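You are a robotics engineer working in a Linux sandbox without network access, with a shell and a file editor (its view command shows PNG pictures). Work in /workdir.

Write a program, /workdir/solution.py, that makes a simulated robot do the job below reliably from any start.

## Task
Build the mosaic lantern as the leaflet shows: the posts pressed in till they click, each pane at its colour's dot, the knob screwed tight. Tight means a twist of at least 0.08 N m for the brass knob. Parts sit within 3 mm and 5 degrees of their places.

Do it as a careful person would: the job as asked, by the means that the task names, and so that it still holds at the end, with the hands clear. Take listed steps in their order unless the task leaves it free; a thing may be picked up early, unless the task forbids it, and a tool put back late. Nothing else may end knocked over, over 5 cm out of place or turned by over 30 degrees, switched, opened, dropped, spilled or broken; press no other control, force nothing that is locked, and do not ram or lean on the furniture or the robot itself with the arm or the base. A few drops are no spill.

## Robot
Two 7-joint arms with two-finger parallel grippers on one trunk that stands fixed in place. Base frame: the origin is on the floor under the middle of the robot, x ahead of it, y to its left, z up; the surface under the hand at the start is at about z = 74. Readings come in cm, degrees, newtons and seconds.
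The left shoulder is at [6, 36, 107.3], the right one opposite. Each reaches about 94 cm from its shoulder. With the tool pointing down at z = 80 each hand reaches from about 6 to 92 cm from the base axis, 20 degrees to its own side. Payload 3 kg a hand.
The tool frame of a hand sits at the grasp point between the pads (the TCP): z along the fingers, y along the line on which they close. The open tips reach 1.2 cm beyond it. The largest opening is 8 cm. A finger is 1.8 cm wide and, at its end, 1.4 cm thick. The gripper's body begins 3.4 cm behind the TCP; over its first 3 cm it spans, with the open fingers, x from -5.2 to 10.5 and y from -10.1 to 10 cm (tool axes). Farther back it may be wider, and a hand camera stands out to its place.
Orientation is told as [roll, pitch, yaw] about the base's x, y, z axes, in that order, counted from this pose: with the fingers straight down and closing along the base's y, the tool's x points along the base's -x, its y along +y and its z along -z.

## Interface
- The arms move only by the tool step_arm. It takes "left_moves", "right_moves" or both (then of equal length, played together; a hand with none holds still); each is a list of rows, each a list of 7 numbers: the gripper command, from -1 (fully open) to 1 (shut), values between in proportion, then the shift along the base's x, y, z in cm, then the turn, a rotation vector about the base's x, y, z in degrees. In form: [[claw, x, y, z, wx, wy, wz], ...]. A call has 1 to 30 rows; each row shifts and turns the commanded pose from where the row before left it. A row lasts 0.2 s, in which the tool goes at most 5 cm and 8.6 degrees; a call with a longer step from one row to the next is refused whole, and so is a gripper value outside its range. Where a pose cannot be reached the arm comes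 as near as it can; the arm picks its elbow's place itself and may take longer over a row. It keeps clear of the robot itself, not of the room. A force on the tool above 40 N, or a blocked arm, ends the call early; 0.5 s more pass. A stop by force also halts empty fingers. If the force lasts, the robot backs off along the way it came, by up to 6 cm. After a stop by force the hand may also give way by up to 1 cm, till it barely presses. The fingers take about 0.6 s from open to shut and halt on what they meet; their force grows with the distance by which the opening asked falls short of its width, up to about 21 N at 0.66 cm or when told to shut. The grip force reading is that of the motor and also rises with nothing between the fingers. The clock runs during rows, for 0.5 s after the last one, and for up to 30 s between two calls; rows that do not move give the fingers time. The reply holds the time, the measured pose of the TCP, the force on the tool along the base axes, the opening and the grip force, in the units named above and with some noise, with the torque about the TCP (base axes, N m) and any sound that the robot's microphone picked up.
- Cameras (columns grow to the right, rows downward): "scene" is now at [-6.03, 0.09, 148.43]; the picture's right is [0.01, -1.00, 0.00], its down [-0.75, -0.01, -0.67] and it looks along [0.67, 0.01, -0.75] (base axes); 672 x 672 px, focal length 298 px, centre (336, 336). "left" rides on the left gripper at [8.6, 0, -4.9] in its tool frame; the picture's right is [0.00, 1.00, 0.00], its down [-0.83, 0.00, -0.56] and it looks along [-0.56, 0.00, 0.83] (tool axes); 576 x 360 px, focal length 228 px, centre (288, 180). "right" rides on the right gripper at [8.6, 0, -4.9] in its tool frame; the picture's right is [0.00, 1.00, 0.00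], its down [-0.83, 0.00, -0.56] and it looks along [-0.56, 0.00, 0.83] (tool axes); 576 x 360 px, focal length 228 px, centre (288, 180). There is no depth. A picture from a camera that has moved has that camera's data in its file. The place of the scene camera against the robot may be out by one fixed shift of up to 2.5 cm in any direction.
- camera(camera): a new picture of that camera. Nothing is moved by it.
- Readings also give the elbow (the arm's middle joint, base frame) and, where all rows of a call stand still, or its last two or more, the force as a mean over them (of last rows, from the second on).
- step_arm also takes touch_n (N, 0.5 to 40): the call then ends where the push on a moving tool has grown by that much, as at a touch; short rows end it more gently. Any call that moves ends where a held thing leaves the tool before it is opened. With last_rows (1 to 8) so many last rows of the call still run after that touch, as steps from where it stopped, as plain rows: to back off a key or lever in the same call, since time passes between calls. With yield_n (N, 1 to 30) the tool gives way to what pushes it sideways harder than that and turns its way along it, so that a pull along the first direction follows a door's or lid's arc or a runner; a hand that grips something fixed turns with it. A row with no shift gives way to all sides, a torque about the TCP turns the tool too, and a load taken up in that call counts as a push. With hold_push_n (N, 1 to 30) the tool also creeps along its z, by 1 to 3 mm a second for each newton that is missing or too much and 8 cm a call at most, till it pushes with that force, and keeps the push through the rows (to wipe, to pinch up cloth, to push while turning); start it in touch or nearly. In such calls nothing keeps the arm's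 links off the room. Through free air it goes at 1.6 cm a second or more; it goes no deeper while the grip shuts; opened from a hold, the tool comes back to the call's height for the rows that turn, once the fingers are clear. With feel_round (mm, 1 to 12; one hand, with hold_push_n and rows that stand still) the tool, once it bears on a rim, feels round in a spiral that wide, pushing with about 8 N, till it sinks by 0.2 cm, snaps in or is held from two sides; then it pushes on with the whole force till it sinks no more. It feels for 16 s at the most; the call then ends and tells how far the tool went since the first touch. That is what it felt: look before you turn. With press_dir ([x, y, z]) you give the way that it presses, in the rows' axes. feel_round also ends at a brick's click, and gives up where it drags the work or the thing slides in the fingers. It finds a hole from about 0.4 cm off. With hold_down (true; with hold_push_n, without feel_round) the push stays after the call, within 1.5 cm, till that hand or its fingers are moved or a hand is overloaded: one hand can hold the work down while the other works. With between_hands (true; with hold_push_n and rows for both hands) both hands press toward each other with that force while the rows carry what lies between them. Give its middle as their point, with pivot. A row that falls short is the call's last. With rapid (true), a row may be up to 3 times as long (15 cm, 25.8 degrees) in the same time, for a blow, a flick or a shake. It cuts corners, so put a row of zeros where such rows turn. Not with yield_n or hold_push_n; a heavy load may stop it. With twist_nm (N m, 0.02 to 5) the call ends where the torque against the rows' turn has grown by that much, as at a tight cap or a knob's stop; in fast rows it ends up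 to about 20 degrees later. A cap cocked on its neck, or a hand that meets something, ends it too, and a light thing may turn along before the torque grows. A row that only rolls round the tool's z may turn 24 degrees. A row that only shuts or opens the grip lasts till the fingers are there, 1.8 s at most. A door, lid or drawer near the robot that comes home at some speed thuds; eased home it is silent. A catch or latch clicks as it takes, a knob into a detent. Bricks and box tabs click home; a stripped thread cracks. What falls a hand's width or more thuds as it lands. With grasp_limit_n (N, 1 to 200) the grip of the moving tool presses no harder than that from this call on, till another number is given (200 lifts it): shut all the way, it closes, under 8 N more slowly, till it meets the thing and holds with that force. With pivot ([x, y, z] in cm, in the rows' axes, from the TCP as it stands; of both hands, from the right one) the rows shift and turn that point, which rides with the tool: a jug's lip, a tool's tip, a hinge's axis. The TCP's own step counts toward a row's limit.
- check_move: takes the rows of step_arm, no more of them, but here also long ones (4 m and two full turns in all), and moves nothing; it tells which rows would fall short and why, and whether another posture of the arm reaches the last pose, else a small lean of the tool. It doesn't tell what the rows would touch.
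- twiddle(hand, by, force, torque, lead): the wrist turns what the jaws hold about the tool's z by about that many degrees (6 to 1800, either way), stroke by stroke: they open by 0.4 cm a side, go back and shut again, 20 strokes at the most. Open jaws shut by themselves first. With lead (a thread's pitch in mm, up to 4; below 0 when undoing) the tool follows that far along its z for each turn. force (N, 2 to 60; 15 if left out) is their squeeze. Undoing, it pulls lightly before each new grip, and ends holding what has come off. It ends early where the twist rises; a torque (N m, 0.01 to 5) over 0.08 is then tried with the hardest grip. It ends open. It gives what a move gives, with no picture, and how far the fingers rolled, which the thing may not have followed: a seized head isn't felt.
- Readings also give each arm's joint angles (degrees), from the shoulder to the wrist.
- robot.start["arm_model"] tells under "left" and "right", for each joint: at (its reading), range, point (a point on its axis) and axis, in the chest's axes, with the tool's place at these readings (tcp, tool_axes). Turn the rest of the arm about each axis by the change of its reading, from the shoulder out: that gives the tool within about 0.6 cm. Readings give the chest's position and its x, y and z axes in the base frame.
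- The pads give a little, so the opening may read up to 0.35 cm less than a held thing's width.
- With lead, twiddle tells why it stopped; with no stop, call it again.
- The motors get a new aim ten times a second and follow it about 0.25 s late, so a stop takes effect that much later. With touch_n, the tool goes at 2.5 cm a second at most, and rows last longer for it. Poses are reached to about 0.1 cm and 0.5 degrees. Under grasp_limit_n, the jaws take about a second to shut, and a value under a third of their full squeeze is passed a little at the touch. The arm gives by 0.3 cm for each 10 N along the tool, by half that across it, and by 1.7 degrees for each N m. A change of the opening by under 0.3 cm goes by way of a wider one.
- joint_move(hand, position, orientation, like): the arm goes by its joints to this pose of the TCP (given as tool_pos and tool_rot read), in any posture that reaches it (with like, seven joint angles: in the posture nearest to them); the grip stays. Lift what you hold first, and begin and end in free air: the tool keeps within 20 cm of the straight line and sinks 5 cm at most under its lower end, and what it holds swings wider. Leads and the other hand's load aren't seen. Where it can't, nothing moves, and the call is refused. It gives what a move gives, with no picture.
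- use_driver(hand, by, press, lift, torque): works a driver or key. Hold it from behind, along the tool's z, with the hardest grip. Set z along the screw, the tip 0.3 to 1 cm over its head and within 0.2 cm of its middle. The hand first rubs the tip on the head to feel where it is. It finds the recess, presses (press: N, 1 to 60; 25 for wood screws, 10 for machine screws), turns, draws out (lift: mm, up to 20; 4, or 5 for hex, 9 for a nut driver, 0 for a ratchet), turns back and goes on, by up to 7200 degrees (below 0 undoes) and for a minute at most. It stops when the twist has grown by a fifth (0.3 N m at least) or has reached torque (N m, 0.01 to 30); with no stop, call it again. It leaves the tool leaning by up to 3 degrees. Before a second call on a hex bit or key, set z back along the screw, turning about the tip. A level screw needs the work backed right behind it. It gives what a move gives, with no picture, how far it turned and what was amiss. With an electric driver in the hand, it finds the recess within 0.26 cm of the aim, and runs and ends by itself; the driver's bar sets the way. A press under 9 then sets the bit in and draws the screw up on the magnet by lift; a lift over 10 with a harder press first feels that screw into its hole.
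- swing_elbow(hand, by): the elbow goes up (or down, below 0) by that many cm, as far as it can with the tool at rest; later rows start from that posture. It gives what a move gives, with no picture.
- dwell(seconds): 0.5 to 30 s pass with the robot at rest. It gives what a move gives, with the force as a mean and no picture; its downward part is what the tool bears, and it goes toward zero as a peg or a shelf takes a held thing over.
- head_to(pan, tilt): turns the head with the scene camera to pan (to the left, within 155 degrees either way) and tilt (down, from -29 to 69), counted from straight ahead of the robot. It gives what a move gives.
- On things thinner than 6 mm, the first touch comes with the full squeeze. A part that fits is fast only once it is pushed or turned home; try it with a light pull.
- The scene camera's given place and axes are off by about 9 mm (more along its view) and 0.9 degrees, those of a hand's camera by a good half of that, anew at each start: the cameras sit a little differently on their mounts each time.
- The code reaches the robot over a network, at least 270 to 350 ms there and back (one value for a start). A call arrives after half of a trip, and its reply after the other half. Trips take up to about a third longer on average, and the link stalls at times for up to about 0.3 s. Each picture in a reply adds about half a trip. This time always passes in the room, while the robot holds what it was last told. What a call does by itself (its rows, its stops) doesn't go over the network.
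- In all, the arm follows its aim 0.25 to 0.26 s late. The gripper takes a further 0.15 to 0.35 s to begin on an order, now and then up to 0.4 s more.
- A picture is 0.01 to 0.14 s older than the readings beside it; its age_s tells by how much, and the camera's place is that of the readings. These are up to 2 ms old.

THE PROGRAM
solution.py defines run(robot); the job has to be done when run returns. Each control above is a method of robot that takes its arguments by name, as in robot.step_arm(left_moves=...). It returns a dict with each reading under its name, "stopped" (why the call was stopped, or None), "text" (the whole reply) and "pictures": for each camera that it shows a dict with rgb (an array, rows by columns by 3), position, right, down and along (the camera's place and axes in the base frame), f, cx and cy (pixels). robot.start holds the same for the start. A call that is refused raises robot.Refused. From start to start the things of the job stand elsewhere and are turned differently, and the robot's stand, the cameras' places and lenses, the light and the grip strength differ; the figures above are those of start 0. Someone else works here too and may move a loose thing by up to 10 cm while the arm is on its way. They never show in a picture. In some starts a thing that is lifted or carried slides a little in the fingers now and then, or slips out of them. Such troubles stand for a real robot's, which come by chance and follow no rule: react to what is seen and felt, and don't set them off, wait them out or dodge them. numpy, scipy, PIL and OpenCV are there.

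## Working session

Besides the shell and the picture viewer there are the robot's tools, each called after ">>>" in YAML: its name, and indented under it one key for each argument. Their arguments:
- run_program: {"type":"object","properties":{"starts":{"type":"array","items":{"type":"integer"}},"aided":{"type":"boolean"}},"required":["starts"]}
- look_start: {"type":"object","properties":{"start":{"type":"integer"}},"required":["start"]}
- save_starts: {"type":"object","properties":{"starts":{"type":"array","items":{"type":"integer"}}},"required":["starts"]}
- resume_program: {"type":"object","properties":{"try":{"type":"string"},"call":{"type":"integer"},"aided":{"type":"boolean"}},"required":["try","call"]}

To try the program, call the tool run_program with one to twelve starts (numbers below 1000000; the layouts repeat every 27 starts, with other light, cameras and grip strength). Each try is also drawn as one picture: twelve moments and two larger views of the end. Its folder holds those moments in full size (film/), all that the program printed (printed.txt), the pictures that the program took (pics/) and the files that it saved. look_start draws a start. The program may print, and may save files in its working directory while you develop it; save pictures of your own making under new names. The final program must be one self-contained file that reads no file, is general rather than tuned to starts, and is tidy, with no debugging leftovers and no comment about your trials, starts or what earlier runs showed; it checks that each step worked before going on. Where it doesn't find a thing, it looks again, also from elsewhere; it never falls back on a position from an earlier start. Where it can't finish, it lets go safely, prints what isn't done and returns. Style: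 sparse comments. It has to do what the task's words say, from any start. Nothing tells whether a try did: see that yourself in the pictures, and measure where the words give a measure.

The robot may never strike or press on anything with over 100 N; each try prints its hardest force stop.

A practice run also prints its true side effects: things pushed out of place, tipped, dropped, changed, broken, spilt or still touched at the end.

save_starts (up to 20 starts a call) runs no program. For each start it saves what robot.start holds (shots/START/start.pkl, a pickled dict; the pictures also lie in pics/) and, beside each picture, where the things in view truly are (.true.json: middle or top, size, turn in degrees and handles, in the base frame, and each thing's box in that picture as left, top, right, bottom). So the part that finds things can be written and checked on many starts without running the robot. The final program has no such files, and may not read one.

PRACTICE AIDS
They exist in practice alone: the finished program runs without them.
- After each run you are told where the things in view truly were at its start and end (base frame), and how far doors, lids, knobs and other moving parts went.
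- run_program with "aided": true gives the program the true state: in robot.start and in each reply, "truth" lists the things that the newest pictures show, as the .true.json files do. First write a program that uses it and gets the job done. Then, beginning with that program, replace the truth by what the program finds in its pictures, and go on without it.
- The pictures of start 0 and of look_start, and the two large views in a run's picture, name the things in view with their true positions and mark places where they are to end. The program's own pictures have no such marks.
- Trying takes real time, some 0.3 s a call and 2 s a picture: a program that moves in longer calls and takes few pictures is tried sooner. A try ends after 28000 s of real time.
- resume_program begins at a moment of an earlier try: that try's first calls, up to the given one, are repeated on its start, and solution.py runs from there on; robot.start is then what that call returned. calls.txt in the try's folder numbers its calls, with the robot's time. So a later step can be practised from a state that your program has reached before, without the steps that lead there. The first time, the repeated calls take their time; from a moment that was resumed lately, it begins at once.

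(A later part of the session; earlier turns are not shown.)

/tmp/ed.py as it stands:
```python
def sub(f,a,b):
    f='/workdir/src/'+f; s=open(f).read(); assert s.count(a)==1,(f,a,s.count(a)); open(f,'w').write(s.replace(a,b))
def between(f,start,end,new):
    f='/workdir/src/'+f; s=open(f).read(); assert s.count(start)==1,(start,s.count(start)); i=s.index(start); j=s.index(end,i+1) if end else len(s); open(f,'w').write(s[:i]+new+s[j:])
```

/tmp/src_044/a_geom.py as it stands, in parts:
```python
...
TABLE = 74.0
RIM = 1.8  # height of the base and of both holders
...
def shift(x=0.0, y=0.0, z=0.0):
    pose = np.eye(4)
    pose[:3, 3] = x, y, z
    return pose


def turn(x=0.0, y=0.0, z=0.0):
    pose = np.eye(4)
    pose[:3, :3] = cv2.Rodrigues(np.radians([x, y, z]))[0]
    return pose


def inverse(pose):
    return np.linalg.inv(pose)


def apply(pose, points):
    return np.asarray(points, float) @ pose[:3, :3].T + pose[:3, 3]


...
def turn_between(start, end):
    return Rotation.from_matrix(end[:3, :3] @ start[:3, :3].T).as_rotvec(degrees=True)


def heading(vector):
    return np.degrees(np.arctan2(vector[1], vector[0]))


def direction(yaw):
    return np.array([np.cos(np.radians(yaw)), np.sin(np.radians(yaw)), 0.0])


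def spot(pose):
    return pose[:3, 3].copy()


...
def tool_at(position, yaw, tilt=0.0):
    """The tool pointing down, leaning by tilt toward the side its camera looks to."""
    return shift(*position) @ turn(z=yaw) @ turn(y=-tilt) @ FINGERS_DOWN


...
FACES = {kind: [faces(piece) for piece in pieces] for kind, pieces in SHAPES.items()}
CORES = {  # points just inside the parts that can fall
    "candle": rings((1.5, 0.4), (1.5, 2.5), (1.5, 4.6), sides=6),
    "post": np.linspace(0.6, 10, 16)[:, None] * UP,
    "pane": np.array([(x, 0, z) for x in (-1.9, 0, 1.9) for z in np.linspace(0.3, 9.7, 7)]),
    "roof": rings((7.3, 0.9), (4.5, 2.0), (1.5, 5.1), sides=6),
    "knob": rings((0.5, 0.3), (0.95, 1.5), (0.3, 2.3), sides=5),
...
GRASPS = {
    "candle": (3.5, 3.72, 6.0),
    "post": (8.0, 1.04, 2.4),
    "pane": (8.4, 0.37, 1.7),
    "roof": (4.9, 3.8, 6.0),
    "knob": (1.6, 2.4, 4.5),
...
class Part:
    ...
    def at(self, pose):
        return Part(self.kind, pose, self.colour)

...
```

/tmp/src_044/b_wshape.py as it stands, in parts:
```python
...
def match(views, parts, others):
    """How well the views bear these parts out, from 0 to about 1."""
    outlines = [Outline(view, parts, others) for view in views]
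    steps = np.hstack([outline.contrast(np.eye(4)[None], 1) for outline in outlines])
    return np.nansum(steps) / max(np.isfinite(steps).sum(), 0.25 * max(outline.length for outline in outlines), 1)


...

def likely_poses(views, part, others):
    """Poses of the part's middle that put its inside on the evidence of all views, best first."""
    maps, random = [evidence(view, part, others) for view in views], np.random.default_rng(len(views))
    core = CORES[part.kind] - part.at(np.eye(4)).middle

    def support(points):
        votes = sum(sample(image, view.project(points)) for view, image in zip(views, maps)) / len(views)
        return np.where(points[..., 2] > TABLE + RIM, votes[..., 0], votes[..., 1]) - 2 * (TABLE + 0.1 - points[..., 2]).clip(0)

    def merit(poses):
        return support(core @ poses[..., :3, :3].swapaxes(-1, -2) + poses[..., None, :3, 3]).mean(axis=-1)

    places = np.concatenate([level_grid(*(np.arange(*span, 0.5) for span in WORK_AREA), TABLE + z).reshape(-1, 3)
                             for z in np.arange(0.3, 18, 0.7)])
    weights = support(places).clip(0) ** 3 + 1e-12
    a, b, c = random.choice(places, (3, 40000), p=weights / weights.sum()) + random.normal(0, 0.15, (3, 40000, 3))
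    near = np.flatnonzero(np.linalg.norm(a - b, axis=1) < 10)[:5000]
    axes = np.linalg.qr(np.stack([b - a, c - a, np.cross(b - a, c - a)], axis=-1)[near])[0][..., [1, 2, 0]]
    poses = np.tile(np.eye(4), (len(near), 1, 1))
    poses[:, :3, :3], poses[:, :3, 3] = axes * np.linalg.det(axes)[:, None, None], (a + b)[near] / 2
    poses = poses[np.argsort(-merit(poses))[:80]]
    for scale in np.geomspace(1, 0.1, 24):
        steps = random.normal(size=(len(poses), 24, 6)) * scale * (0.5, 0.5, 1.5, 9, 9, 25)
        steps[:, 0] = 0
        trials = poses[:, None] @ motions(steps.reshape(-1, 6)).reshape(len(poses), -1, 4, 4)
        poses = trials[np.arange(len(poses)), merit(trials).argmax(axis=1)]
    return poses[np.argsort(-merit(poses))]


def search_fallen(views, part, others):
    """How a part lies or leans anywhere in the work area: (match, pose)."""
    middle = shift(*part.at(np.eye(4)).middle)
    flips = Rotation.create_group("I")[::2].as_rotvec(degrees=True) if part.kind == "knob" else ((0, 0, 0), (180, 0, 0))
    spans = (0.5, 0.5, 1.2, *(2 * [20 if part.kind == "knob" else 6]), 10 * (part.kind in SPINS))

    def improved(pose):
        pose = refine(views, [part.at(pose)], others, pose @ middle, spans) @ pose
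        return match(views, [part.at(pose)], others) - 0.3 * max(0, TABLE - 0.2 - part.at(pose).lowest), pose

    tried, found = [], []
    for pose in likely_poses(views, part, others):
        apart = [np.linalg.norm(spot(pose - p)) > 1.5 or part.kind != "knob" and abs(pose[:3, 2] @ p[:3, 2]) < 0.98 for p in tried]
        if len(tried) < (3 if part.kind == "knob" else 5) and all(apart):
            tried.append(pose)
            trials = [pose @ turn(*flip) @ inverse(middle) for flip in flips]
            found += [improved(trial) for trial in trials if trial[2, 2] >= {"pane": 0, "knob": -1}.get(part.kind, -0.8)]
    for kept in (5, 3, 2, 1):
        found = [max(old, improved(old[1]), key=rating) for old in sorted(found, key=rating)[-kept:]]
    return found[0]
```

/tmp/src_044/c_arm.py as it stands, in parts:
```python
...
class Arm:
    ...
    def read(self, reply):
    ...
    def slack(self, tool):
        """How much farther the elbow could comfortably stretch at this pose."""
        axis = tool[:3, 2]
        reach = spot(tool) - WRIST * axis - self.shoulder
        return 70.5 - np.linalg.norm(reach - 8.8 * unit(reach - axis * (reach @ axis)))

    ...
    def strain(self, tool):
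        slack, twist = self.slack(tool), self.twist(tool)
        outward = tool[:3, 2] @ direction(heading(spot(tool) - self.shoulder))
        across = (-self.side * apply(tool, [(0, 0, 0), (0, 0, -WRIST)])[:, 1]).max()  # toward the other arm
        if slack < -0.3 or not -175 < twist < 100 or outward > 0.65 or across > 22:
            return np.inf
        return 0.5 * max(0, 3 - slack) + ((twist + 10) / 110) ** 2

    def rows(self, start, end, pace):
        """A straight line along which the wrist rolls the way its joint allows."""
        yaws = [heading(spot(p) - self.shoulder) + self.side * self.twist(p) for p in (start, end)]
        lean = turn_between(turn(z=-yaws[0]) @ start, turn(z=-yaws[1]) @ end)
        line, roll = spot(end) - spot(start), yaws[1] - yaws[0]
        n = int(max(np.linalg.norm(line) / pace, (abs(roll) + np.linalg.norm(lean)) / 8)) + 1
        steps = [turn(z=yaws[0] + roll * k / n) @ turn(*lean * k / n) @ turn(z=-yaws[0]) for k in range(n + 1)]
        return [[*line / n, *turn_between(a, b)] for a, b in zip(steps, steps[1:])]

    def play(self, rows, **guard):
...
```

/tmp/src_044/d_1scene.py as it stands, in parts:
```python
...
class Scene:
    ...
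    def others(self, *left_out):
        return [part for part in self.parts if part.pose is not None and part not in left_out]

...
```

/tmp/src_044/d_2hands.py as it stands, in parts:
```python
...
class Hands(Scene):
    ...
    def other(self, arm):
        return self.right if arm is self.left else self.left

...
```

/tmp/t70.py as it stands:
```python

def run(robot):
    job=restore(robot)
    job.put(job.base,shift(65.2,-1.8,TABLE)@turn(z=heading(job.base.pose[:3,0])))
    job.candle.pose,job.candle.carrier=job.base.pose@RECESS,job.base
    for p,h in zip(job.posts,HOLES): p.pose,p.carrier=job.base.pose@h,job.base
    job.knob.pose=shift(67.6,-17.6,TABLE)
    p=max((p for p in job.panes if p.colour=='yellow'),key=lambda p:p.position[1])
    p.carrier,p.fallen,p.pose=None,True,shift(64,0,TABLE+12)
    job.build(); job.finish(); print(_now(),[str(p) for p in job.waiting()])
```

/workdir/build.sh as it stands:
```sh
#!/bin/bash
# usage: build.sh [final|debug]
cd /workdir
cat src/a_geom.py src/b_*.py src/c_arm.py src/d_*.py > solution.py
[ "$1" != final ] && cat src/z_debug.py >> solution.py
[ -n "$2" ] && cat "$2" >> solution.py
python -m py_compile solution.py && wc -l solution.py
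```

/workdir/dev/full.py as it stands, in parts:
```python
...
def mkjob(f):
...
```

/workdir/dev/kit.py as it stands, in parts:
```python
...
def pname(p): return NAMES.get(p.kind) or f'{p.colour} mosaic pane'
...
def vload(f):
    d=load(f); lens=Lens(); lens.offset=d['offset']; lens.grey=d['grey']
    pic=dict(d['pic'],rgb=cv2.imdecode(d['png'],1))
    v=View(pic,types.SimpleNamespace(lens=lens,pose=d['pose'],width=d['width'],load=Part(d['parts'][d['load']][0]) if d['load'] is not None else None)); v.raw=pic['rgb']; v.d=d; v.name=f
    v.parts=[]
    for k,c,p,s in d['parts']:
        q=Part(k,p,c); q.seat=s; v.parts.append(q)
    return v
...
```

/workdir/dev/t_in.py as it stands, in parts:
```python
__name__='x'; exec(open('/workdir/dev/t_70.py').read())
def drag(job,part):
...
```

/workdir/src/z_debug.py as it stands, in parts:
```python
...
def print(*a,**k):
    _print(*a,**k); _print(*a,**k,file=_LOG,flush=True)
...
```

```bash
cd /workdir; python3 - <<'E'
exec(open('dev/ed.py').read())
sub('b_wshape.py','''def likely_poses(views, part, others):''','''def sunk(points, others):
    """Which points lie inside the base or a holder."""
    solids = [(other.pose, FACES[other.kind][0]) for other in others if other.kind not in GRASPS]
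    return np.any([(apply(inverse(pose), points) @ planes[:, :3].T + planes[:, 3]).max(axis=-1) < 0
                   for pose, planes in solids], axis=0)


def likely_poses(views, part, others):''')
sub('b_wshape.py','''        return np.where(points[..., 2] > TABLE + RIM, votes[..., 0], votes[..., 1]) - 2 * (TABLE + 0.1 - points[..., 2]).clip(0)
''','''        votes = np.where(points[..., 2] > TABLE + RIM, votes[..., 0], votes[..., 1])
        return votes - 2 * (TABLE + 0.1 - points[..., 2]).clip(0) - 0.5 * sunk(points, others)
''')
sub('b_wshape.py','''        return match(views, [part.at(pose)], others) - 0.3 * max(0, TABLE - 0.2 - part.at(pose).lowest), pose
''','''        buried = max(0, TABLE - 0.2 - part.at(pose).lowest) + 2 * max(0, sunk(apply(pose, CORES[part.kind]), others).mean() - 0.35)
        return match(views, [part.at(pose)], others) - 0.3 * buried, pose
''')
E
cat dev/t_fall2.py
```

```text
# re-evaluates all saved circle sets: t_fall2.py part nparts
exec(open('/workdir/dev/full.py').read())
import re
sets=[]
for log in sorted(glob.glob('runs/03[578]_*/log.txt')):
    last=0
    for l in open(log):
        m=re.match(r'   PIC (\d+) (\w+)',l)
        if m: last=int(m[1]); tag=m[2]
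        m=re.match(r'   fallen \S+ (.*?) q(\S+) n4 ',l)
        if m and tag=='circle': sets.append((os.path.dirname(log),last,m[1],float(m[2])))
a,b=map(int,sys.argv[1:3])
for run,last,name,q0 in sets[a::b]:
    fs=[glob.glob(f'{run}/v{n:03d}_*')[0] for n in range(last-3,last+1)]; vs=[vload(f) for f in fs]
    try: job=mkjob(fs[0])
    except Exception as e: continue
    c=[p for p in job.parts if str(p)==name and not p.carrier]
    if not c: continue
    part=c[0]; t0=time.time(); q,pose=search_fallen(vs,part,job.others(part)); k=part.at(pose)
    ts=[t for v in vs for t in v.d['truth'] or [] if t['name']==pname(part)]
    if not ts: continue
    t=min(ts,key=lambda t:np.linalg.norm(t['centre']-k.middle)); e=np.linalg.norm(t['centre']-k.middle); da=abs(lean(pose)-t['tilt'])
    if part.kind=='pane': da=min(da,abs(180-lean(pose)-t['tilt']))
    print(run[5:],last,name.replace(' ','_'),q0,f'{q:.2f} {e:.2f} {da:.0f} {t["tilt"]} {time.time()-t0:.1f}',flush=True)
```

```bash
cd /workdir; cat > dev/t_fall3.py <<'E'
__name__='x'; exec(open('/workdir/dev/t_70.py').read())
import re
old=dict(globals()); exec(open('/tmp/src_044/b_wshape.py').read(),old)
sets=[]
for log in sorted(glob.glob('runs/04[158]_*/log.txt')+glob.glob('runs/038_*/log.txt')):
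    last=0; seen=[]
    for l in open(log):
        m=re.match(r'   PIC (\d+) (\w+)',l)
        if m: last=int(m[1]); tag=m[2]
        m=re.match(r'   fallen \S+ (.*?) q(\S+) n4 (\[.*?\])',l)
        if m and tag=='circle':
            key=(m[1],tuple(np.array(m[3][1:-1].split(),float).round()))
            if seen.count(key)<2: sets.append((os.path.dirname(log),last,m[1]))
            seen.append(key)
a,b=map(int,sys.argv[1:3])
for run,last,name in sets[a::b]:
    fs=[glob.glob(f'{run}/v{n:03d}_*')[0] for n in range(last-3,last+1)]; vs=[vload(f) for f in fs]
    try: job=(job70 if '048' in run else mkjob)(fs[0])
    except Exception as e: continue
    c=[p for p in job.parts if str(p)==name and not p.carrier]
    if not c: continue
    part=c[0]; ts=[t for v in vs for t in v.d['truth'] or [] if t['name']==pname(part)]
    if not ts: continue
    out=[]
    for f in (old['search_fallen'],search_fallen):
        t0=time.time(); q,pose=f(vs,part,job.others(part)); k=part.at(pose)
        out+=[q,min(np.linalg.norm(t['centre']-k.middle) for t in ts),time.time()-t0]
    print(run[5:],last,name.replace(' ','_'),*np.round(out,2),flush=True)
E
(OMP_NUM_THREADS=1 timeout 560 python3 dev/t_fall3.py 0 2 > /tmp/f0.txt 2>&1 &) ; OMP_NUM_THREADS=1 timeout 560 python3 dev/t_fall3.py 1 2 > /tmp/f1.txt 2>&1; sleep 5; cat /tmp/f0.txt /tmp/f1.txt | wc -l; cat /tmp/f0.txt /tmp/f1.txt | awk '{o+=($5<0.6); n+=($8<0.6); to+=$6; tn+=$9; if (($5<0.6)!=($8<0.6)) print} END {print o,n,to/NR,tn/NR}'
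```

```text
77
62 62 6.74805 7.37623
```

```bash
cd /workdir; pgrep -fa t_fall3; cat /tmp/f0.txt /tmp/f1.txt | sort | awk '$5>=0.6 || $8>=0.6'; echo; cat /tmp/f0.txt /tmp/f1.txt | cut -d' ' -f1 | sort | uniq -c | tr '\n' ' '
```

```text
038_start48 20 candle 0.79 0.8 4.09 0.78 0.81 4.4
038_start49 20 candle 0.74 0.82 6.57 0.73 0.84 6.77
038_start49 24 candle 0.75 0.87 5.54 0.75 0.86 6.23
038_start49 28 candle 0.84 0.77 2.5 0.84 0.77 3.09
038_start50 22 candle 0.8 0.78 1.83 0.8 0.78 2.19
038_start51 89 knob 0.19 91.8 6.77 0.32 92.58 7.74
038_start52 20 candle 0.85 0.86 6.26 0.85 0.87 7.55
038_start53 111 knob 0.53 9.4 6.5 0.54 9.4 11.63
038_start54 20 candle 0.77 0.79 3.1 0.77 0.78 3.35
038_start55 71 green_pane 0.69 0.93 7.78 0.57 1.5 9.29
041_start56 20 candle 0.9 0.69 1.08 0.9 0.7 3.37
041_start57 19 candle 0.83 0.76 2.61 0.83 0.77 3.25
041_start58 20 candle 0.82 0.82 8.3 0.82 0.82 8.81
041_start58 24 candle 0.72 0.8 8.16 0.72 0.81 8.91
041_start59 118 roof 0.86 1.5 22.32 0.56 3.37 19.09

     10 038_start48       5 038_start49       4 038_start50       5 038_start51       5 038_start52       9 038_start53       5 038_start54      10 038_start55       6 041_start56       3 041_start57       9 041_start58       6 041_start59 
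```

```bash
cd /workdir; python3 - <<'E'
exec(open('dev/ed.py').read())
between('b_wshape.py','def sunk(points, others):','def likely_poses','''def sunk(points, others):
    """Which points lie inside the base."""
    pose, planes = next(other.pose for other in others if other.kind == "base"), FACES["base"][0]
    return (apply(inverse(pose), points) @ planes[:, :3].T + planes[:, 3]).max(axis=-1) < 0


''')
E
sed -i "s#sorted(glob.glob('runs/04\[158\]_\*/log.txt')+glob.glob('runs/038_\*/log.txt'))#glob.glob('runs/048_*/log.txt')+sorted(glob.glob('runs/045_*/log.txt'))+['runs/038_start55/log.txt','runs/041_start59/log.txt']#" dev/t_fall3.py
(OMP_NUM_THREADS=1 timeout 570 python3 dev/t_fall3.py 0 2 > /tmp/f0.txt 2>&1 &) ; OMP_NUM_THREADS=1 timeout 570 python3 dev/t_fall3.py 1 2 > /tmp/f1.txt 2>&1; sleep 5; cat /tmp/f0.txt /tmp/f1.txt | sort | cut -d' ' -f1-5,7,8
```

```text
038_start55 110 knob 0.86 0.05 0.86 0.05
038_start55 114 knob 0.83 0.1 0.84 0.11
038_start55 28 post 0.74 0.09 0.74 0.07
038_start55 32 post 0.81 0.06 0.8 0.06
038_start55 56 green_pane 0.83 0.1 0.84 0.09
038_start55 60 green_pane 0.91 0.1 0.91 0.09
038_start55 67 green_pane 0.91 0.11 0.91 0.11
038_start55 71 green_pane 0.69 0.93 0.69 0.93
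038_start55 75 purple_pane 0.81 0.1 0.82 0.1
038_start55 83 green_pane 0.89 0.06 0.44 0.28
041_start59 108 roof 0.29 3.84 0.29 3.84
041_start59 118 roof 0.86 1.5 0.86 1.5
041_start59 122 roof 0.8 1.46 0.8 1.46
041_start59 126 roof 0.54 3.29 0.54 3.29
041_start59 130 roof 0.73 1.48 0.73 1.48
041_start59 134 roof 0.53 3.35 0.53 3.35
041_start59 32 post 0.78 0.2 0.78 0.22
041_start59 36 post 0.8 0.09 0.79 0.09
041_start59 68 green_pane 0.89 0.08 0.89 0.08
041_start59 72 green_pane 0.85 0.09 0.85 0.09
041_start59 76 green_pane 0.87 0.05 0.87 0.05
045_start76 45 green_pane 0.83 0.07 0.83 0.07
045_start76 49 green_pane 0.77 0.07 0.77 0.06
045_start77 55 purple_pane 0.9 0.06 0.89 0.05
045_start77 59 purple_pane 0.87 0.08 0.87 0.1
045_start78 43 green_pane 0.9 0.06 0.9 0.05
045_start78 47 green_pane 0.85 0.08 0.85 0.09
045_start79 41 yellow_pane 0.73 0.15 0.72 0.26
045_start79 45 yellow_pane 0.69 0.3 0.69 0.3
045_start80 53 green_pane 0.78 0.07 0.79 0.1
045_start80 57 green_pane 0.79 0.1 0.79 0.1
045_start81 45 green_pane 0.82 0.09 0.82 0.09
045_start81 49 green_pane 0.76 0.01 0.76 0.01
045_start82 55 green_pane 0.68 0.17 0.67 0.13
045_start82 59 green_pane 0.77 0.1 0.77 0.1
045_start83 41 yellow_pane 0.62 0.18 0.62 0.15
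045_start83 45 yellow_pane 0.42 0.17 0.3 1.83
048_start70 35 yellow_pane 0.66 1.59 0.54 3.47
048_start70 39 yellow_pane 0.65 0.07 0.65 0.08
048_start70 4 yellow_pane 0.63 0.36 0.6 0.12
048_start70 43 yellow_pane 0.56 3.14 0.62 0.09
048_start70 47 yellow_pane 0.67 0.09 0.66 0.11
048_start70 51 yellow_pane 0.55 3.21 0.61 0.1
048_start70 8 yellow_pane 0.7 0.1 0.71 0.16
```

```bash
cd /workdir; sed -i 's/(3 if part.kind == "knob" else 5) and all/(3 if part.kind == "knob" else 9) and all/' src/b_wshape.py
sed -e "s#^a,b=map.*#a,b=map(int,sys.argv[1:3]); sets=[s for s in sets if (s[0][5:],s[1]) in [('038_start55',83),('038_start55',71),('045_start83',45),('045_start79',45),('045_start79',41),('048_start70',35),('048_start70',43),('041_start59',126)]]#" dev/t_fall3.py > /tmp/t_fall4.py
(OMP_NUM_THREADS=1 timeout 570 python3 /tmp/t_fall4.py 0 2 > /tmp/f0.txt 2>&1 &) ; OMP_NUM_THREADS=1 timeout 570 python3 /tmp/t_fall4.py 1 2 > /tmp/f1.txt 2>&1; sleep 25; cat /tmp/f0.txt /tmp/f1.txt | sort
```

```text
038_start55 71 green_pane 0.69 0.93 6.94 0.69 0.93 8.46
038_start55 83 green_pane 0.89 0.06 6.8 0.91 0.13 8.32
041_start59 126 roof 0.54 3.29 15.1 0.54 3.29 22.86
045_start79 41 yellow_pane 0.73 0.15 8.53 0.73 0.15 10.36
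045_start79 45 yellow_pane 0.69 0.3 11.48 0.69 0.3 11.27
045_start83 45 yellow_pane 0.42 0.17 9.99 0.3 1.83 10.88
048_start70 35 yellow_pane 0.66 1.59 3.19 0.54 3.47 4.58
048_start70 43 yellow_pane 0.56 3.14 5.7 0.62 0.09 10.6
```

```bash
cd /workdir; python3 dev/res.py runs/047_start70/v015_reach_for.pkl /tmp/t70.py
```

```text
1941 solution.py
34 81.0 s camera
```

>>> resume_program:
  try: "044_start70"
  call: 261
  aided: true

```text
start 70: the program ran to its end; ended at 1103 s after 146 calls; force stops 0; side effects: none; picture: runs/049_start70/film.png
truly, at the start (base frame, cm): lantern base middle [76.4, 1.6, 74.9], turned -90.0 degrees; pillar candle middle [59.2, -6.1, 77.3], turned 86.0 degrees; lantern roof middle [79.9, -22.0, 77.2], turned -121.0 degrees; yellow mosaic pane middle [78.6, 29.7, 79.4], turned 20.0 degrees; green mosaic pane middle [77.3, 33.0, 79.4], turned 20.0 degrees; purple mosaic pane middle [79.8, 26.3, 79.4], turned 20.0 degrees; yellow mosaic pane middle [82.4, 19.5, 79.4], turned 20.0 degrees; green mosaic pane middle [83.6, 16.2, 79.4], turned 20.0 degrees; purple mosaic pane middle [81.1, 22.9, 79.4], turned 20.0 degrees; brass knob middle [66.8, -10.6, 75.3], turned 64.0 degrees; brass post middle [65.1, 22.3, 79.8], turned -125.0 degrees; brass post middle [62.2, 18.3, 79.8], turned -125.0 degrees; brass post middle [59.3, 14.2, 79.8], turned -125.0 degrees; brass post middle [69.2, 19.5, 79.8], turned -125.0 degrees; brass post middle [66.3, 15.4, 79.8], turned -125.0 degrees; brass post middle [63.4, 11.3, 79.8], turned -125.0 degrees
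truly, at the end (base frame, cm): lantern base middle [65.2, -1.8, 74.9], turned -90.0 degrees; pillar candle middle [65.1, -1.8, 77.9], turned 87.0 degrees; lantern roof middle [79.9, -22.0, 77.2], turned -121.0 degrees; yellow mosaic pane middle [64.1, 2.1, 78.0], turned 128.0 degrees; green mosaic pane middle [77.3, 33.0, 79.4], turned 20.0 degrees; purple mosaic pane middle [79.8, 26.3, 79.4], turned 20.0 degrees; yellow mosaic pane middle [82.4, 19.5, 79.4], turned 20.0 degrees; green mosaic pane middle [83.6, 16.2, 79.4], turned 20.0 degrees; purple mosaic pane middle [81.1, 22.9, 79.4], turned 20.0 degrees; brass knob middle [67.6, -17.6, 75.3], turned 65.0 degrees; brass post middle [70.3, 1.2, 79.9], turned -135.0 degrees; brass post middle [65.2, -7.8, 79.9], turned -120.0 degrees; brass post middle [70.3, -4.8, 79.9], turned -153.0 degrees; brass post middle [60.0, 1.2, 79.9], turned -135.0 degrees; brass post middle [65.1, 4.2, 79.9], turned -177.0 degrees; brass post middle [60.0, -4.8, 79.9], turned -120.0 degrees
   located 582.1 yellow pane [63.7  1.4 78.1] lean 90 in None
   plan yellow pane None
   dragged 626.1 yellow pane [0. 0. 0.]
   located 642.6 yellow pane [63.7  1.4 78. ] lean 90 in None
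   plan yellow pane None
   dragged 695.9 yellow pane [5.9  9.28 0.  ]
   located 746.0 yellow pane [64.   2.1 78. ] lean 90 in None
   plan yellow pane 20.2 left put down slant 41 at [0.3 0.  9.6]
Trouble: the yellow pane cannot be gripped
   located 795.0 yellow pane [64.1  2.1 78. ] lean 90 in None
   plan yellow pane 20.1 left put down slant 40 at [0.3 0.  9.6]
Trouble: the yellow pane cannot be gripped
   located 844.2 yellow pane [64.1  2.1 78. ] lean 90 in None
   plan yellow pane 20.2 left put down slant 40 at [ 0.3 -0.   9.6]
Trouble: the yellow pane cannot be gripped
   located 886.9 yellow pane [64.1  2.1 78. ] lean 90 in None
   plan yellow pane 20.1 left put down slant 40 at [-0.3  0.   9.6]
Trouble: the yellow pane cannot be gripped
   located 930.0 yellow pane [64.   2.1 78. ] lean 90 in None
   plan yellow pane 20.2 left put down slant 40 at [-0.3  0.   9.6]
Trouble: the yellow pane cannot be gripped
   located 974.3 yellow pane [64.   2.1 78. ] lean 90 in None
   plan yellow pane 20.1 left put down slant 40 at [-0.3  0.   9.6]
Trouble: the yellow pane cannot be gripped
   located 1019.8 yellow pane [64.1  2.1 78. ] lean 90 in None
   plan yellow pane 20.1 left put down slant 40 at [0.3 0.  9.6]
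Trouble: the yellow pane cannot be gripped
   located 1066.8 yellow pane [64.1  2.1 78. ] lean 90 in None
   plan yellow pane 20.1 left put down slant 40 at [ 0.3 -0.   9.6]
Trouble: the yellow pane cannot be gripped
1102.4 ['green pane', 'yellow pane', 'purple pane', 'purple pane', 'yellow pane', 'green pane', 'roof', 'knob']
```

```bash
cd /workdir; awk '$1>590 && $1<805 && $2=="l"' runs/049_start70/log.txt | grep -v "look_at\|circle" | cut -c1-260 | head -40
```

```text
614.0 l get_clear<drag<make_room p[66.16, 1.57, 97.57] r[0.3, 0.1, -147.0] F[0.3, 0.3, 0.6] M T[0.05, 0.0, -0.02] w7.96 j4 88.1 j7 -137.6 
620.9 l travel<drag<make_room p[67.35, 4.64, 87.86] r[0.0, 20.3, 45.1] F[0.1, -0.8, 0.7] M T[-0.03, 0.02, 0.0] w0.02 j4 80.9 j7 37.2 
622.1 l travel<drag<make_room p[67.33, 4.6, 87.85] r[0.0, 20.2, 45.1] F[0.7, -0.2, 0.1] M[-0.11, -0.18, 0.12] T[0.0, 0.01, -0.03] w0.02 j4 81.0 j7 37.2 
624.5 l drag<make_room p[67.35, 4.42, 85.79] r[0.1, 20.3, 45.1] F[-0.7, 0.1, -0.2] M T[-0.02, 0.03, 0.03] w0.02 j4 80.6 j7 36.9 stopped in row 8 (left hand): TOUCH
626.1 l drag<make_room p[67.34, 4.45, 88.79] r[0.1, 20.2, 45.1] F[-0.1, -0.1, 0.2] M T[0.03, -0.01, 0.01] w0.02 j4 80.7 j7 37.7 
674.4 l get_clear<drag<make_room p[65.74, 2.59, 97.27] r[0.0, 0.1, -146.3] F[0.6, -0.5, -0.1] M T[0.01, 0.0, 0.03] w8.01 j4 90.4 j7 -137.9 
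681.3 l travel<drag<make_room p[67.53, 4.53, 87.71] r[0.0, 19.8, 45.3] F[-0.1, -1.1, 0.3] M T[0.05, -0.05, -0.01] w0.01 j4 80.5 j7 37.5 
682.5 l travel<drag<make_room p[67.55, 4.46, 87.66] r[0.0, 19.8, 45.3] F[0.4, -0.6, -0.8] M[-0.02, -0.18, 0.13] T[0.0, 0.01, -0.01] w0.01 j4 80.5 j7 37.5 
686.8 l drag<make_room p[67.62, 4.76, 82.08] r[0.3, 20.1, 44.9] F[0.5, 1.0, -0.3] M[0.13, 0.13, -0.08] T[0.01, 0.03, -0.03] w0.01 j4 79.3 j7 35.7 
689.2 l drag<make_room p[67.68, 4.72, 81.41] r[0.2, 20.1, 44.9] F[-1.2, 0.5, 4.8] M[-0.11, 0.1, 2.41] T[0.02, 0.04, 0.01] w0.01 j4 79.0 j7 35.6 
694.3 l drag<make_room p[73.55, 14.09, 78.27] r[0.3, 20.1, 44.9] F[-0.5, 0.6, 0.4] M[0.05, 0.15, 0.19] T[-0.01, -0.01, -0.01] w0.01 j4 67.4 j7 31.3 
695.9 l drag<make_room p[73.64, 14.16, 81.21] r[0.3, 20.1, 44.9] F[1.2, 0.0, -0.4] M T[-0.01, -0.02, 0.01] w0.01 j4 68.4 j7 31.5 
767.3 l get_clear<rescue p[66.08, 3.12, 97.57] r[0.0, -0.1, -145.5] F[0.1, 0.0, -0.7] M T[-0.02, 0.01, 0.01] w7.99 j4 89.9 j7 -138.5 
772.7 l travel<rescue p[69.36, 7.53, 97.4] r[-4.9, 26.0, -28.0] F[-0.1, -0.2, 0.7] M T[0.02, 0.0, 0.0] w1.77 j4 27.6 j7 -12.3 left hand out of reach, approached as far as the arm can: row 20 (row 20: the arm is stretched; short by 0.4 cm and 6.0 degrees)
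774.4 l travel<rescue p[69.48, 7.28, 89.05] r[-4.9, 26.2, -28.0] F[0.4, 0.2, 0.5] M[0.08, -0.1, -0.78] T[-0.03, 0.01, 0.0] w1.77 j4 40.7 j7 -17.5 
777.8 l rescue p[71.5, 9.37, 85.16] r[-8.4, 39.6, 32.8] F[-0.1, -0.9, 0.4] M[0.3, 0.08, -0.21] T[0.0, -0.04, 0.01] w1.77 j4 57.9 j7 29.4 
```

```bash
cd /workdir; grep -h "out of reach" runs/04[1-9]_*/log.txt runs/038_*/log.txt | sed -E 's/^[0-9.]+ ([lr]) ([a-z_<]+) .*(row [0-9]+: [^;]*; short by [^)]*).*/\1 \2 \3/' | sed -E 's/row [0-9]+: //' | awk '{k=$1" "$2; n[k]++; e[k]=$0} END {for (k in n) print n[k], e[k]}' | sort -rn | cut -c1-200; ls -d runs/04[1-9]_* runs/038_* | wc -l
```

```text
20 l _play<settle<rescue joint 1 at its end (1 is at the shoulder); short by 0.3 cm and 3.0 degrees
8 l travel<rescue joint 3 at its end (1 is at the shoulder); short by 0.3 cm and 3.0 degrees
8 l _play<travel<look_at<circle joint 1 at its end (1 is at the shoulder); short by 1.2 cm and 0.0 degrees
6 l _play<rescue joint 1 at its end (1 is at the shoulder); short by 0.3 cm and 4.0 degrees
3 r _play<travel<views_from<show_load the arm would meet the other arm; short by 1.5 cm and 2.0 degrees
3 l _play<travel<rescue joint 1 at its end (1 is at the shoulder); short by 0.2 cm and 3.0 degrees
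2 l _play<get_clear<circle<locate joint 1 at its end (1 is at the shoulder); short by 1.1 cm and 0.0 degrees
1 l rescue joint 3 at its end (1 is at the shoulder); short by 0.8 cm and 6.0 degrees
1 l get_clear<circle<locate joint 3 at its end (1 is at the shoulder); short by 1.9 cm and 0.0 degrees
1 l _play<travel<views_from<show_load the arm would meet the other arm; short by 1.3 cm and 2.0 degrees
42
```

```bash
cd /workdir; grep -c "out of reach" runs/04[1-9]_*/log.txt runs/038_*/log.txt | grep -v ":0"; grep "out of reach" runs/049_start70/log.txt | cut -c1-330 | head -4; grep -h "out of reach" runs/04[1-8]_*/log.txt runs/038_*/log.txt | grep -v "settle" | cut -c1-110,175-330 | head -24
```

```text
runs/041_start59/log.txt:2
runs/041_start60/log.txt:1
runs/049_start70/log.txt:10
runs/038_start48/log.txt:2
runs/038_start49/log.txt:1
runs/038_start52/log.txt:1
runs/038_start55/log.txt:36
772.7 l travel<rescue p[69.36, 7.53, 97.4] r[-4.9, 26.0, -28.0] F[-0.1, -0.2, 0.7] M T[0.02, 0.0, 0.0] w1.77 j4 27.6 j7 -12.3 left hand out of reach, approached as far as the arm can: row 20 (row 20: the arm is stretched; short by 0.4 cm and 6.0 degrees)
821.9 l travel<rescue p[69.38, 7.19, 97.41] r[-4.7, 25.6, -29.6] F[-0.2, -0.4, -0.3] M T[0.02, -0.02, -0.02] w1.81 j4 26.4 j7 -12.9 left hand out of reach, approached as far as the arm can: row 19 (row 19: the arm is stretched; short by 0.3 cm and 6.0 degrees)
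865.1 l travel<rescue p[69.74, 7.11, 97.5] r[-4.7, 24.5, -34.9] F[0.8, -0.2, 0.5] M T[0.03, -0.01, -0.01] w1.8 j4 24.3 j7 -17.3 left hand out of reach, approached as far as the arm can: row 18 (row 18: the arm is stretched; short by 0.2 cm and 5.0 degrees)
868.4 l rescue p[69.89, 7.47, 91.93] r[-4.8, 27.1, -22.3] F[-0.5, 0.0, 1.7] M T[-0.01, 0.01, 0.01] w1.8 j4 25.5 j7 -6.2 left hand out of reach, approached as far as the arm can: row 3 (row 3: joint 3 at its end (1 is at the shoulder); short by 0.8 cm and 6.0 degrees)
1256.4 l _play<travel<look_at<circle p[78.93, 5.01, 97.47] r[0.2, 14.6, -107.3] F[-1.0, 0.4, -0.2] M T[-0.02, ched as far as the arm can: row 9 (row 9: the arm is stretched; short by 0.2 cm and 4.0 degrees)
1260.2 l _play<travel<look_at<circle p[78.71, 5.21, 97.51] r[0.2, 14.0, -104.0] F[0.5, -0.3, -0.5] M T[0.01, -oached as far as the arm can: row 3 (row 3: the arm is stretched; short by 0.2 cm and 3.0 degrees)
489.6 l _play<travel<views_from<show_load p[48.75, 5.58, 106.12] r[0.1, -14.5, -40.5] F[-0.9, 1.0, 0.2] M T[-0, approached as far as the arm can: row 9 (row 9: the arm would meet the other arm; short by 1.3 cm and 2.0 degrees)
851.1 l _play<travel<rescue p[82.65, 31.83, 97.37] r[-9.1, -1.6, -69.2] F[-1.0, -0.3, -1.1] M T[0.0, 0.03, 0.0far as the arm can: row 9 (row 9: joint 1 at its end (1 is at the shoulder); short by 0.3 cm and 7.0 degrees)
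879.7 r _play<travel<views_from<show_load p[48.75, -9.92, 104.66] r[0.1, -12.7, 35.3] F[0.5, 0.4, -0.1] M T[-0 approached as far as the arm can: row 8 (row 8: the arm would meet the other arm; short by 1.7 cm and 2.0 degrees)
872.7 r _play<travel<views_from<show_load p[48.95, -5.61, 104.76] r[-0.2, -14.0, 39.7] F[-0.5, -1.1, -0.1] M Tch, approached as far as the arm can: row 9 (row 9: the arm would meet the other arm; short by 2.1 cm and 2.0 degrees)
893.1 r _play<travel<views_from<show_load p[48.85, -5.41, 105.42] r[-0.1, -14.2, 40.3] F[-0.3, -0.3, 0.1] M T[h, approached as far as the arm can: row 9 (row 9: the arm would meet the other arm; short by 1.5 cm and 2.0 degrees)
724.0 l _play<travel<rescue p[82.97, 30.9, 97.45] r[2.2, 10.7, -44.6] F[-0.1, 0.2, -0.3] M T[0.0, 0.0, 0.0] w5s the arm can: row 12 (row 12: the arm is stretched; short by 0.2 cm and 7.0 degrees)
727.5 l _play<rescue p[82.8, 30.71, 86.96] r[2.6, 12.1, -30.8] F[0.1, -0.4, 0.6] M T[-0.05, -0.01, 0.03] w5.64he arm can: row 3 (row 3: joint 1 at its end (1 is at the shoulder); short by 0.5 cm and 7.0 degrees)
735.2 l _play<rescue p[82.15, 30.35, 86.54] r[3.3, 13.0, -21.8] F[0.5, -0.7, -0.1] M T[-0.02, -0.02, -0.04] w5s the arm can: row 1 (row 1: joint 1 at its end (1 is at the shoulder); short by 0.2 cm and 3.0 degrees)
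742.0 l _play<rescue p[81.8, 30.31, 86.27] r[3.6, 13.2, -15.2] F[-0.2, 1.2, -0.4] M T[0.01, 0.0, 0.06] w5.64 j arm can: row 1 (row 1: joint 1 at its end (1 is at the shoulder); short by 0.2 cm and 7.0 degrees)
743.4 l _play<get_clear<circle<locate p[81.74, 30.22, 90.01] r[3.6, 13.0, -15.2] F[-0.2, -0.1, -0.5] M T[0.0, ached as far as the arm can: row 2 (row 2: joint 1 at its end (1 is at the shoulder); short by 3.7 cm and 0.0 degrees)
745.0 l _play<travel<look_at<circle p[81.63, 30.26, 92.52] r[3.7, 12.8, -15.2] F[-0.1, -0.2, 0.0] M T[-0.01, -ached as far as the arm can: row 1 (row 1: joint 1 at its end (1 is at the shoulder); short by 1.3 cm and 0.0 degrees)
746.9 l _play<travel<look_at<circle p[81.47, 30.28, 95.13] r[3.8, 12.3, -15.2] F[0.4, -0.3, -0.8] M T[-0.02, 0hed as far as the arm can: row 2 (row 2: joint 1 at its end (1 is at the shoulder); short by 2.4 cm and 0.0 degrees)
749.0 l _play<travel<look_at<circle p[81.31, 30.29, 96.35] r[3.8, 12.3, -15.2] F[0.1, 0.1, -0.7] M T[0.01, -0.ed as far as the arm can: row 1 (row 1: joint 1 at its end (1 is at the shoulder); short by 1.1 cm and 0.0 degrees)
813.3 l _play<travel<rescue p[82.75, 30.79, 97.4] r[2.2, 11.0, -41.2] F[-1.4, 0.0, -0.4] M T[-0.02, 0.02, 0.01ar as the arm can: row 12 (row 12: joint 1 at its end (1 is at the shoulder); short by 0.2 cm and 3.0 degrees)
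816.8 l _play<rescue p[82.47, 30.47, 87.01] r[2.6, 12.5, -27.7] F[-0.9, -1.0, 0.3] M T[0.03, -0.02, -0.01] w5. the arm can: row 3 (row 3: joint 1 at its end (1 is at the shoulder); short by 0.4 cm and 7.0 degrees)
825.6 l _play<rescue p[81.12, 29.92, 85.82] r[3.5, 14.0, -4.2] F[1.3, 0.2, -0.2] M T[-0.04, -0.03, 0.01] w5.62e arm can: row 6 (row 6: joint 1 at its end (1 is at the shoulder); short by 0.4 cm and 4.0 degrees)
832.3 l _play<rescue p[80.48, 29.69, 85.2] r[3.6, 15.2, 8.8] F[-1.0, -0.1, 0.4] M T[0.01, 0.02, -0.02] w5.62 jrm can: row 1 (row 1: joint 1 at its end (1 is at the shoulder); short by 0.3 cm and 4.0 degrees)
833.8 l _play<get_clear<circle<locate p[80.36, 29.64, 90.29] r[3.7, 15.0, 9.1] F[1.6, -0.6, 0.1] M T[0.02, 0.0d as far as the arm can: row 2 (row 2: joint 1 at its end (1 is at the shoulder); short by 1.1 cm and 0.0 degrees)
835.3 l _play<travel<look_at<circle p[80.17, 29.5, 92.63] r[3.6, 14.9, 9.1] F[0.5, 0.5, 0.1] M T[-0.02, -0.04,s far as the arm can: row 1 (row 1: joint 1 at its end (1 is at the shoulder); short by 1.2 cm and 0.0 degrees)
837.1 l _play<travel<look_at<circle p[80.06, 29.6, 95.23] r[3.5, 14.4, 9.1] F[-0.8, -0.4, 0.7] M T[-0.02, 0.03 as far as the arm can: row 2 (row 2: joint 1 at its end (1 is at the shoulder); short by 2.4 cm and 0.0 degrees)
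838.8 l _play<travel<look_at<circle p[79.93, 29.64, 96.28] r[3.5, 14.3, 9.1] F[0.5, -0.3, 0.4] M T[-0.01, 0.01as far as the arm can: row 1 (row 1: joint 1 at its end (1 is at the shoulder); short by 1.2 cm and 0.0 degrees)
```

```bash
cd /workdir; python3 - <<'E'
exec(open('dev/ed.py').read())
sub('c_arm.py','''"""A straight line along which the wrist rolls the way its joint allows."""''','''"""A line along which the wrist rolls the way its joint allows; it bends inward where it would be out of reach."""''')
sub('c_arm.py','''        return [[*line / n, *turn_between(a, b)] for a, b in zip(steps, steps[1:])]
''','''        farthest = min((shift(*spot(start) + line * k / n) @ steps[k] @ shift(*-spot(start)) @ start for k in range(n)),
                       key=self.slack)
        short = min(0.5, self.slack(start), self.slack(end)) - self.slack(farthest)
        if short > 0.4:
            bend = shift(*(short + 1) * direction(heading(self.shoulder - spot(farthest)))) @ farthest
            return self.rows(start, bend, pace) + self.rows(bend, end, pace)
        return [[*line / n, *turn_between(a, b)] for a, b in zip(steps, steps[1:])]
''')
E
cat > dev/t_rows.py <<'E'
exec(open('/workdir/dev/full.py').read())
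job=mkjob('/workdir/runs/047_start70/v015_reach_for.pkl'); rng=np.random.default_rng(0); bent=0; N=0; worst=0; err=0; step=0
def rnd(a):
    while True:
        t=tool_at((rng.uniform(50,88),rng.uniform(-35,40),rng.uniform(97,104)),rng.uniform(0,360),rng.uniform(-45,65)*rng.random())
        if a.strain(t)<np.inf: return t
for _ in range(1500):
    a=job.arms[rng.integers(2)]; s,e=rnd(a),rnd(a); rows=np.array(a.rows(s,e,4.5)); p=s.copy(); sl=[]
    for r in rows:
        q=turn(*r[3:])@p; q[:3,3]=spot(p)+r[:3]; p=q; sl.append(a.slack(p))
    N+=1; bent+=np.ptp(rows[:,:3],axis=0).max()>1e-6; worst=min(worst,min(sl)); err=max(err,np.abs(p-e).max()); step=np.maximum(step,[np.linalg.norm(rows[:,:3],axis=1).max(),np.linalg.norm(rows[:,3:],axis=1).max(),len(rows)])
print(N,bent,worst,err,step)
E
python3 dev/t_rows.py; grep -n "PIC\|located" runs/049_start70/log.txt | sed -n 10,24p; grep camera runs/049_start70/calls.txt | tail -48 | head -22 | tr '\n' ';'
```

```text
1500 15 -0.5519926097046977 2.7000623958883807e-13 [ 4.494  7.976 43.   ]
45:   located 642.6 yellow pane [63.7  1.4 78. ] lean 90 in None
69:   PIC 9 circle
71:   PIC 10 circle
73:   PIC 11 circle
75:   PIC 12 circle
81:   PIC 13 circle
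83:   PIC 14 circle
85:   PIC 15 circle
87:   PIC 16 circle
90:   located 746.0 yellow pane [64.   2.1 78. ] lean 90 in None
99:   PIC 17 circle
101:   PIC 18 circle
103:   PIC 19 circle
105:   PIC 20 circle
108:   located 795.0 yellow pane [64.1  2.1 78. ] lean 90 in None
233 506.1 s camera;246 531.3 s camera;248 533.5 s camera;261 561.5 s camera;264 569.7 s camera;266 573.9 s camera;268 578.2 s camera;270 582.5 s camera;278 630.3 s camera;280 634.5 s camera;282 638.6 s camera;284 643.0 s camera;294 700.4 s camera;296 704.6 s camera;298 708.7 s camera;300 713.1 s camera;303 733.6 s camera;305 737.8 s camera;307 741.9 s camera;309 746.3 s camera;316 782.7 s camera;318 786.9 s camera;
```

```bash
cd /workdir; cp runs/047_start70/v001_overview.pkl runs/049_start70/v901_overview.pkl; cp runs/047_start70/v002_overview.pkl runs/049_start70/v902_overview.pkl; cp runs/047_start70/v015_reach_for.pkl runs/049_start70/v915_reach_for.pkl; python3 dev/res.py runs/049_start70/v016_circle.pkl
```

```text
1937 solution.py
41 98.4 s camera
```

>>> resume_program:
  try: "049_start70"
  call: 309
  aided: true

```text
start 70: the program ran to its end; ended at 1760 s after 370 calls; force stops 0; side effects: none; picture: runs/050_start70/film.png
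truly, at the start (base frame, cm): lantern base middle [76.4, 1.6, 74.9], turned -90.0 degrees; pillar candle middle [59.2, -6.1, 77.3], turned 86.0 degrees; lantern roof middle [79.9, -22.0, 77.2], turned -121.0 degrees; yellow mosaic pane middle [78.6, 29.7, 79.4], turned 20.0 degrees; green mosaic pane middle [77.3, 33.0, 79.4], turned 20.0 degrees; purple mosaic pane middle [79.8, 26.3, 79.4], turned 20.0 degrees; yellow mosaic pane middle [82.4, 19.5, 79.4], turned 20.0 degrees; green mosaic pane middle [83.6, 16.2, 79.4], turned 20.0 degrees; purple mosaic pane middle [81.1, 22.9, 79.4], turned 20.0 degrees; brass knob middle [66.8, -10.6, 75.3], turned 64.0 degrees; brass post middle [65.1, 22.3, 79.8], turned -125.0 degrees; brass post middle [62.2, 18.3, 79.8], turned -125.0 degrees; brass post middle [59.3, 14.2, 79.8], turned -125.0 degrees; brass post middle [69.2, 19.5, 79.8], turned -125.0 degrees; brass post middle [66.3, 15.4, 79.8], turned -125.0 degrees; brass post middle [63.4, 11.3, 79.8], turned -125.0 degrees
truly, at the end (base frame, cm): lantern base middle [65.2, -1.8, 74.9], turned -90.0 degrees; pillar candle middle [65.1, -1.8, 77.9], turned 87.0 degrees; lantern roof middle [65.2, -1.8, 87.4], turned -88.0 degrees; yellow mosaic pane middle [67.7, -6.3, 79.6], turned 30.0 degrees; green mosaic pane middle [70.4, -1.8, 79.6], turned -90.0 degrees; purple mosaic pane middle [62.6, -6.3, 79.6], turned -29.0 degrees; yellow mosaic pane middle [62.6, 2.7, 79.6], turned 30.0 degrees; green mosaic pane middle [60.0, -1.7, 79.6], turned -90.0 degrees; purple mosaic pane middle [67.8, 2.7, 79.6], turned -30.0 degrees; brass knob middle [65.2, -1.8, 91.2], turned 53.0 degrees; brass post middle [70.4, 1.2, 79.9], turned -135.0 degrees; brass post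 middle [65.2, -7.8, 79.9], turned -120.0 degrees; brass post middle [70.4, -4.8, 79.9], turned -153.0 degrees; brass post middle [60.0, 1.2, 79.9], turned -135.0 degrees; brass post middle [65.2, 4.2, 79.9], turned -177.0 degrees; brass post middle [60.0, -4.8, 79.9], turned -120.0 degrees
   located 767.0 yellow pane [64.   2.1 78. ] lean 90 in None
   plan yellow pane 20.1 left put down slant 40 at [0.3 0.  9.6]
   located 858.7 yellow pane [64.7 32.5 76.1] lean 89 in None
   plan yellow pane 3.5 left hand over slant 1 at [0. 0. 2.]
Trouble: the yellow pane cannot be gripped
   located 902.8 yellow pane [64.7 32.5 76.1] lean 90 in None
   plan yellow pane 3.6 left hand over slant 1 at [-0.  0.  2.]
   shown 965.8 yellow pane q0.50 [ 1.94  0.05 -0.25] ERR [-0.09  0.04  0.01] tilt 1.1/0
!!STOP 1112.1 travel<views_from<inspect<insert stopped in row 21 (left hand): the held thing left the tool; the commanded pose is now the measured one
Trouble: the green pane slipped out of the fingers
   located 1166.0 green pane [79.1  9.8 74.2] lean 90 in None
   plan green pane 6.8 left hand over slant 0 at [ 0.  -1.1  2.6]
   shown 1222.3 green pane q0.82 [ 2.81 -0.02  1.06] ERR [ 0.03 -0.04 -0.02] tilt 4.2/4
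1760.0 []
```

```bash
cd /workdir; rm -rf /tmp/src_050; cp -r src /tmp/src_050; awk '$1>858 && $1<890 && $2=="l"' runs/050_start70/log.txt | grep -v "look_at\|circle" | cut -c1-230 | head -20; grep weigh runs/050_start70/log.txt | head -6
```

```text
878.7 l get_clear<rescue p[66.11, 34.59, 97.36] r[0.0, -0.1, -118.5] F[0.1, -0.2, -1.0] M T[-0.03, 0.01, -0.01] w7.99 j4 113.5 j7 -111.6 
885.1 l travel<rescue p[62.79, 29.74, 85.6] r[-0.2, -0.3, 60.7] F[0.3, 0.0, 0.4] M[0.22, -0.03, -0.05] T[-0.03, -0.01, 0.02] w1.75 j4 123.0 j7 70.7 
886.6 l rescue p[63.2, 29.82, 84.96] r[0.1, -0.7, 60.7] F[-0.3, 0.4, -0.6] M[0.21, -0.33, 0.0] T[0.01, 0.0, -0.02] w1.75 j4 122.0 j7 71.2 
810.8 l weigh<draw_out<rescue p[67.64, 4.81, 80.81] r[-8.4, 39.4, 32.8] F[0.5, 0.0, 0.6] M[-0.33, 0.04, -0.24] T[0.02, -0.01, -0.02] w0.33 j4 68.1 j7 26.1 
   weigh yellow pane 0.24
941.9 l weigh<draw_out<rescue p[63.18, 29.96, 78.49] r[-0.8, -0.4, 60.4] F[0.3, 0.3, 0.0] M[0.01, 0.23, -0.23] T[0.0, 0.01, 0.0] w0.36 j4 121.3 j7 70.3 
   weigh yellow pane 0.23
1058.3 l weigh<draw_out<take p[82.22, 19.59, 85.24] r[-0.2, -5.0, 20.8] F[-0.2, 0.1, -0.6] M[0.2, -0.05, -0.18] T[-0.04, -0.01, 0.0] w0.35 j4 66.4 j7 37.6 
   weigh yellow pane 0.18
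```

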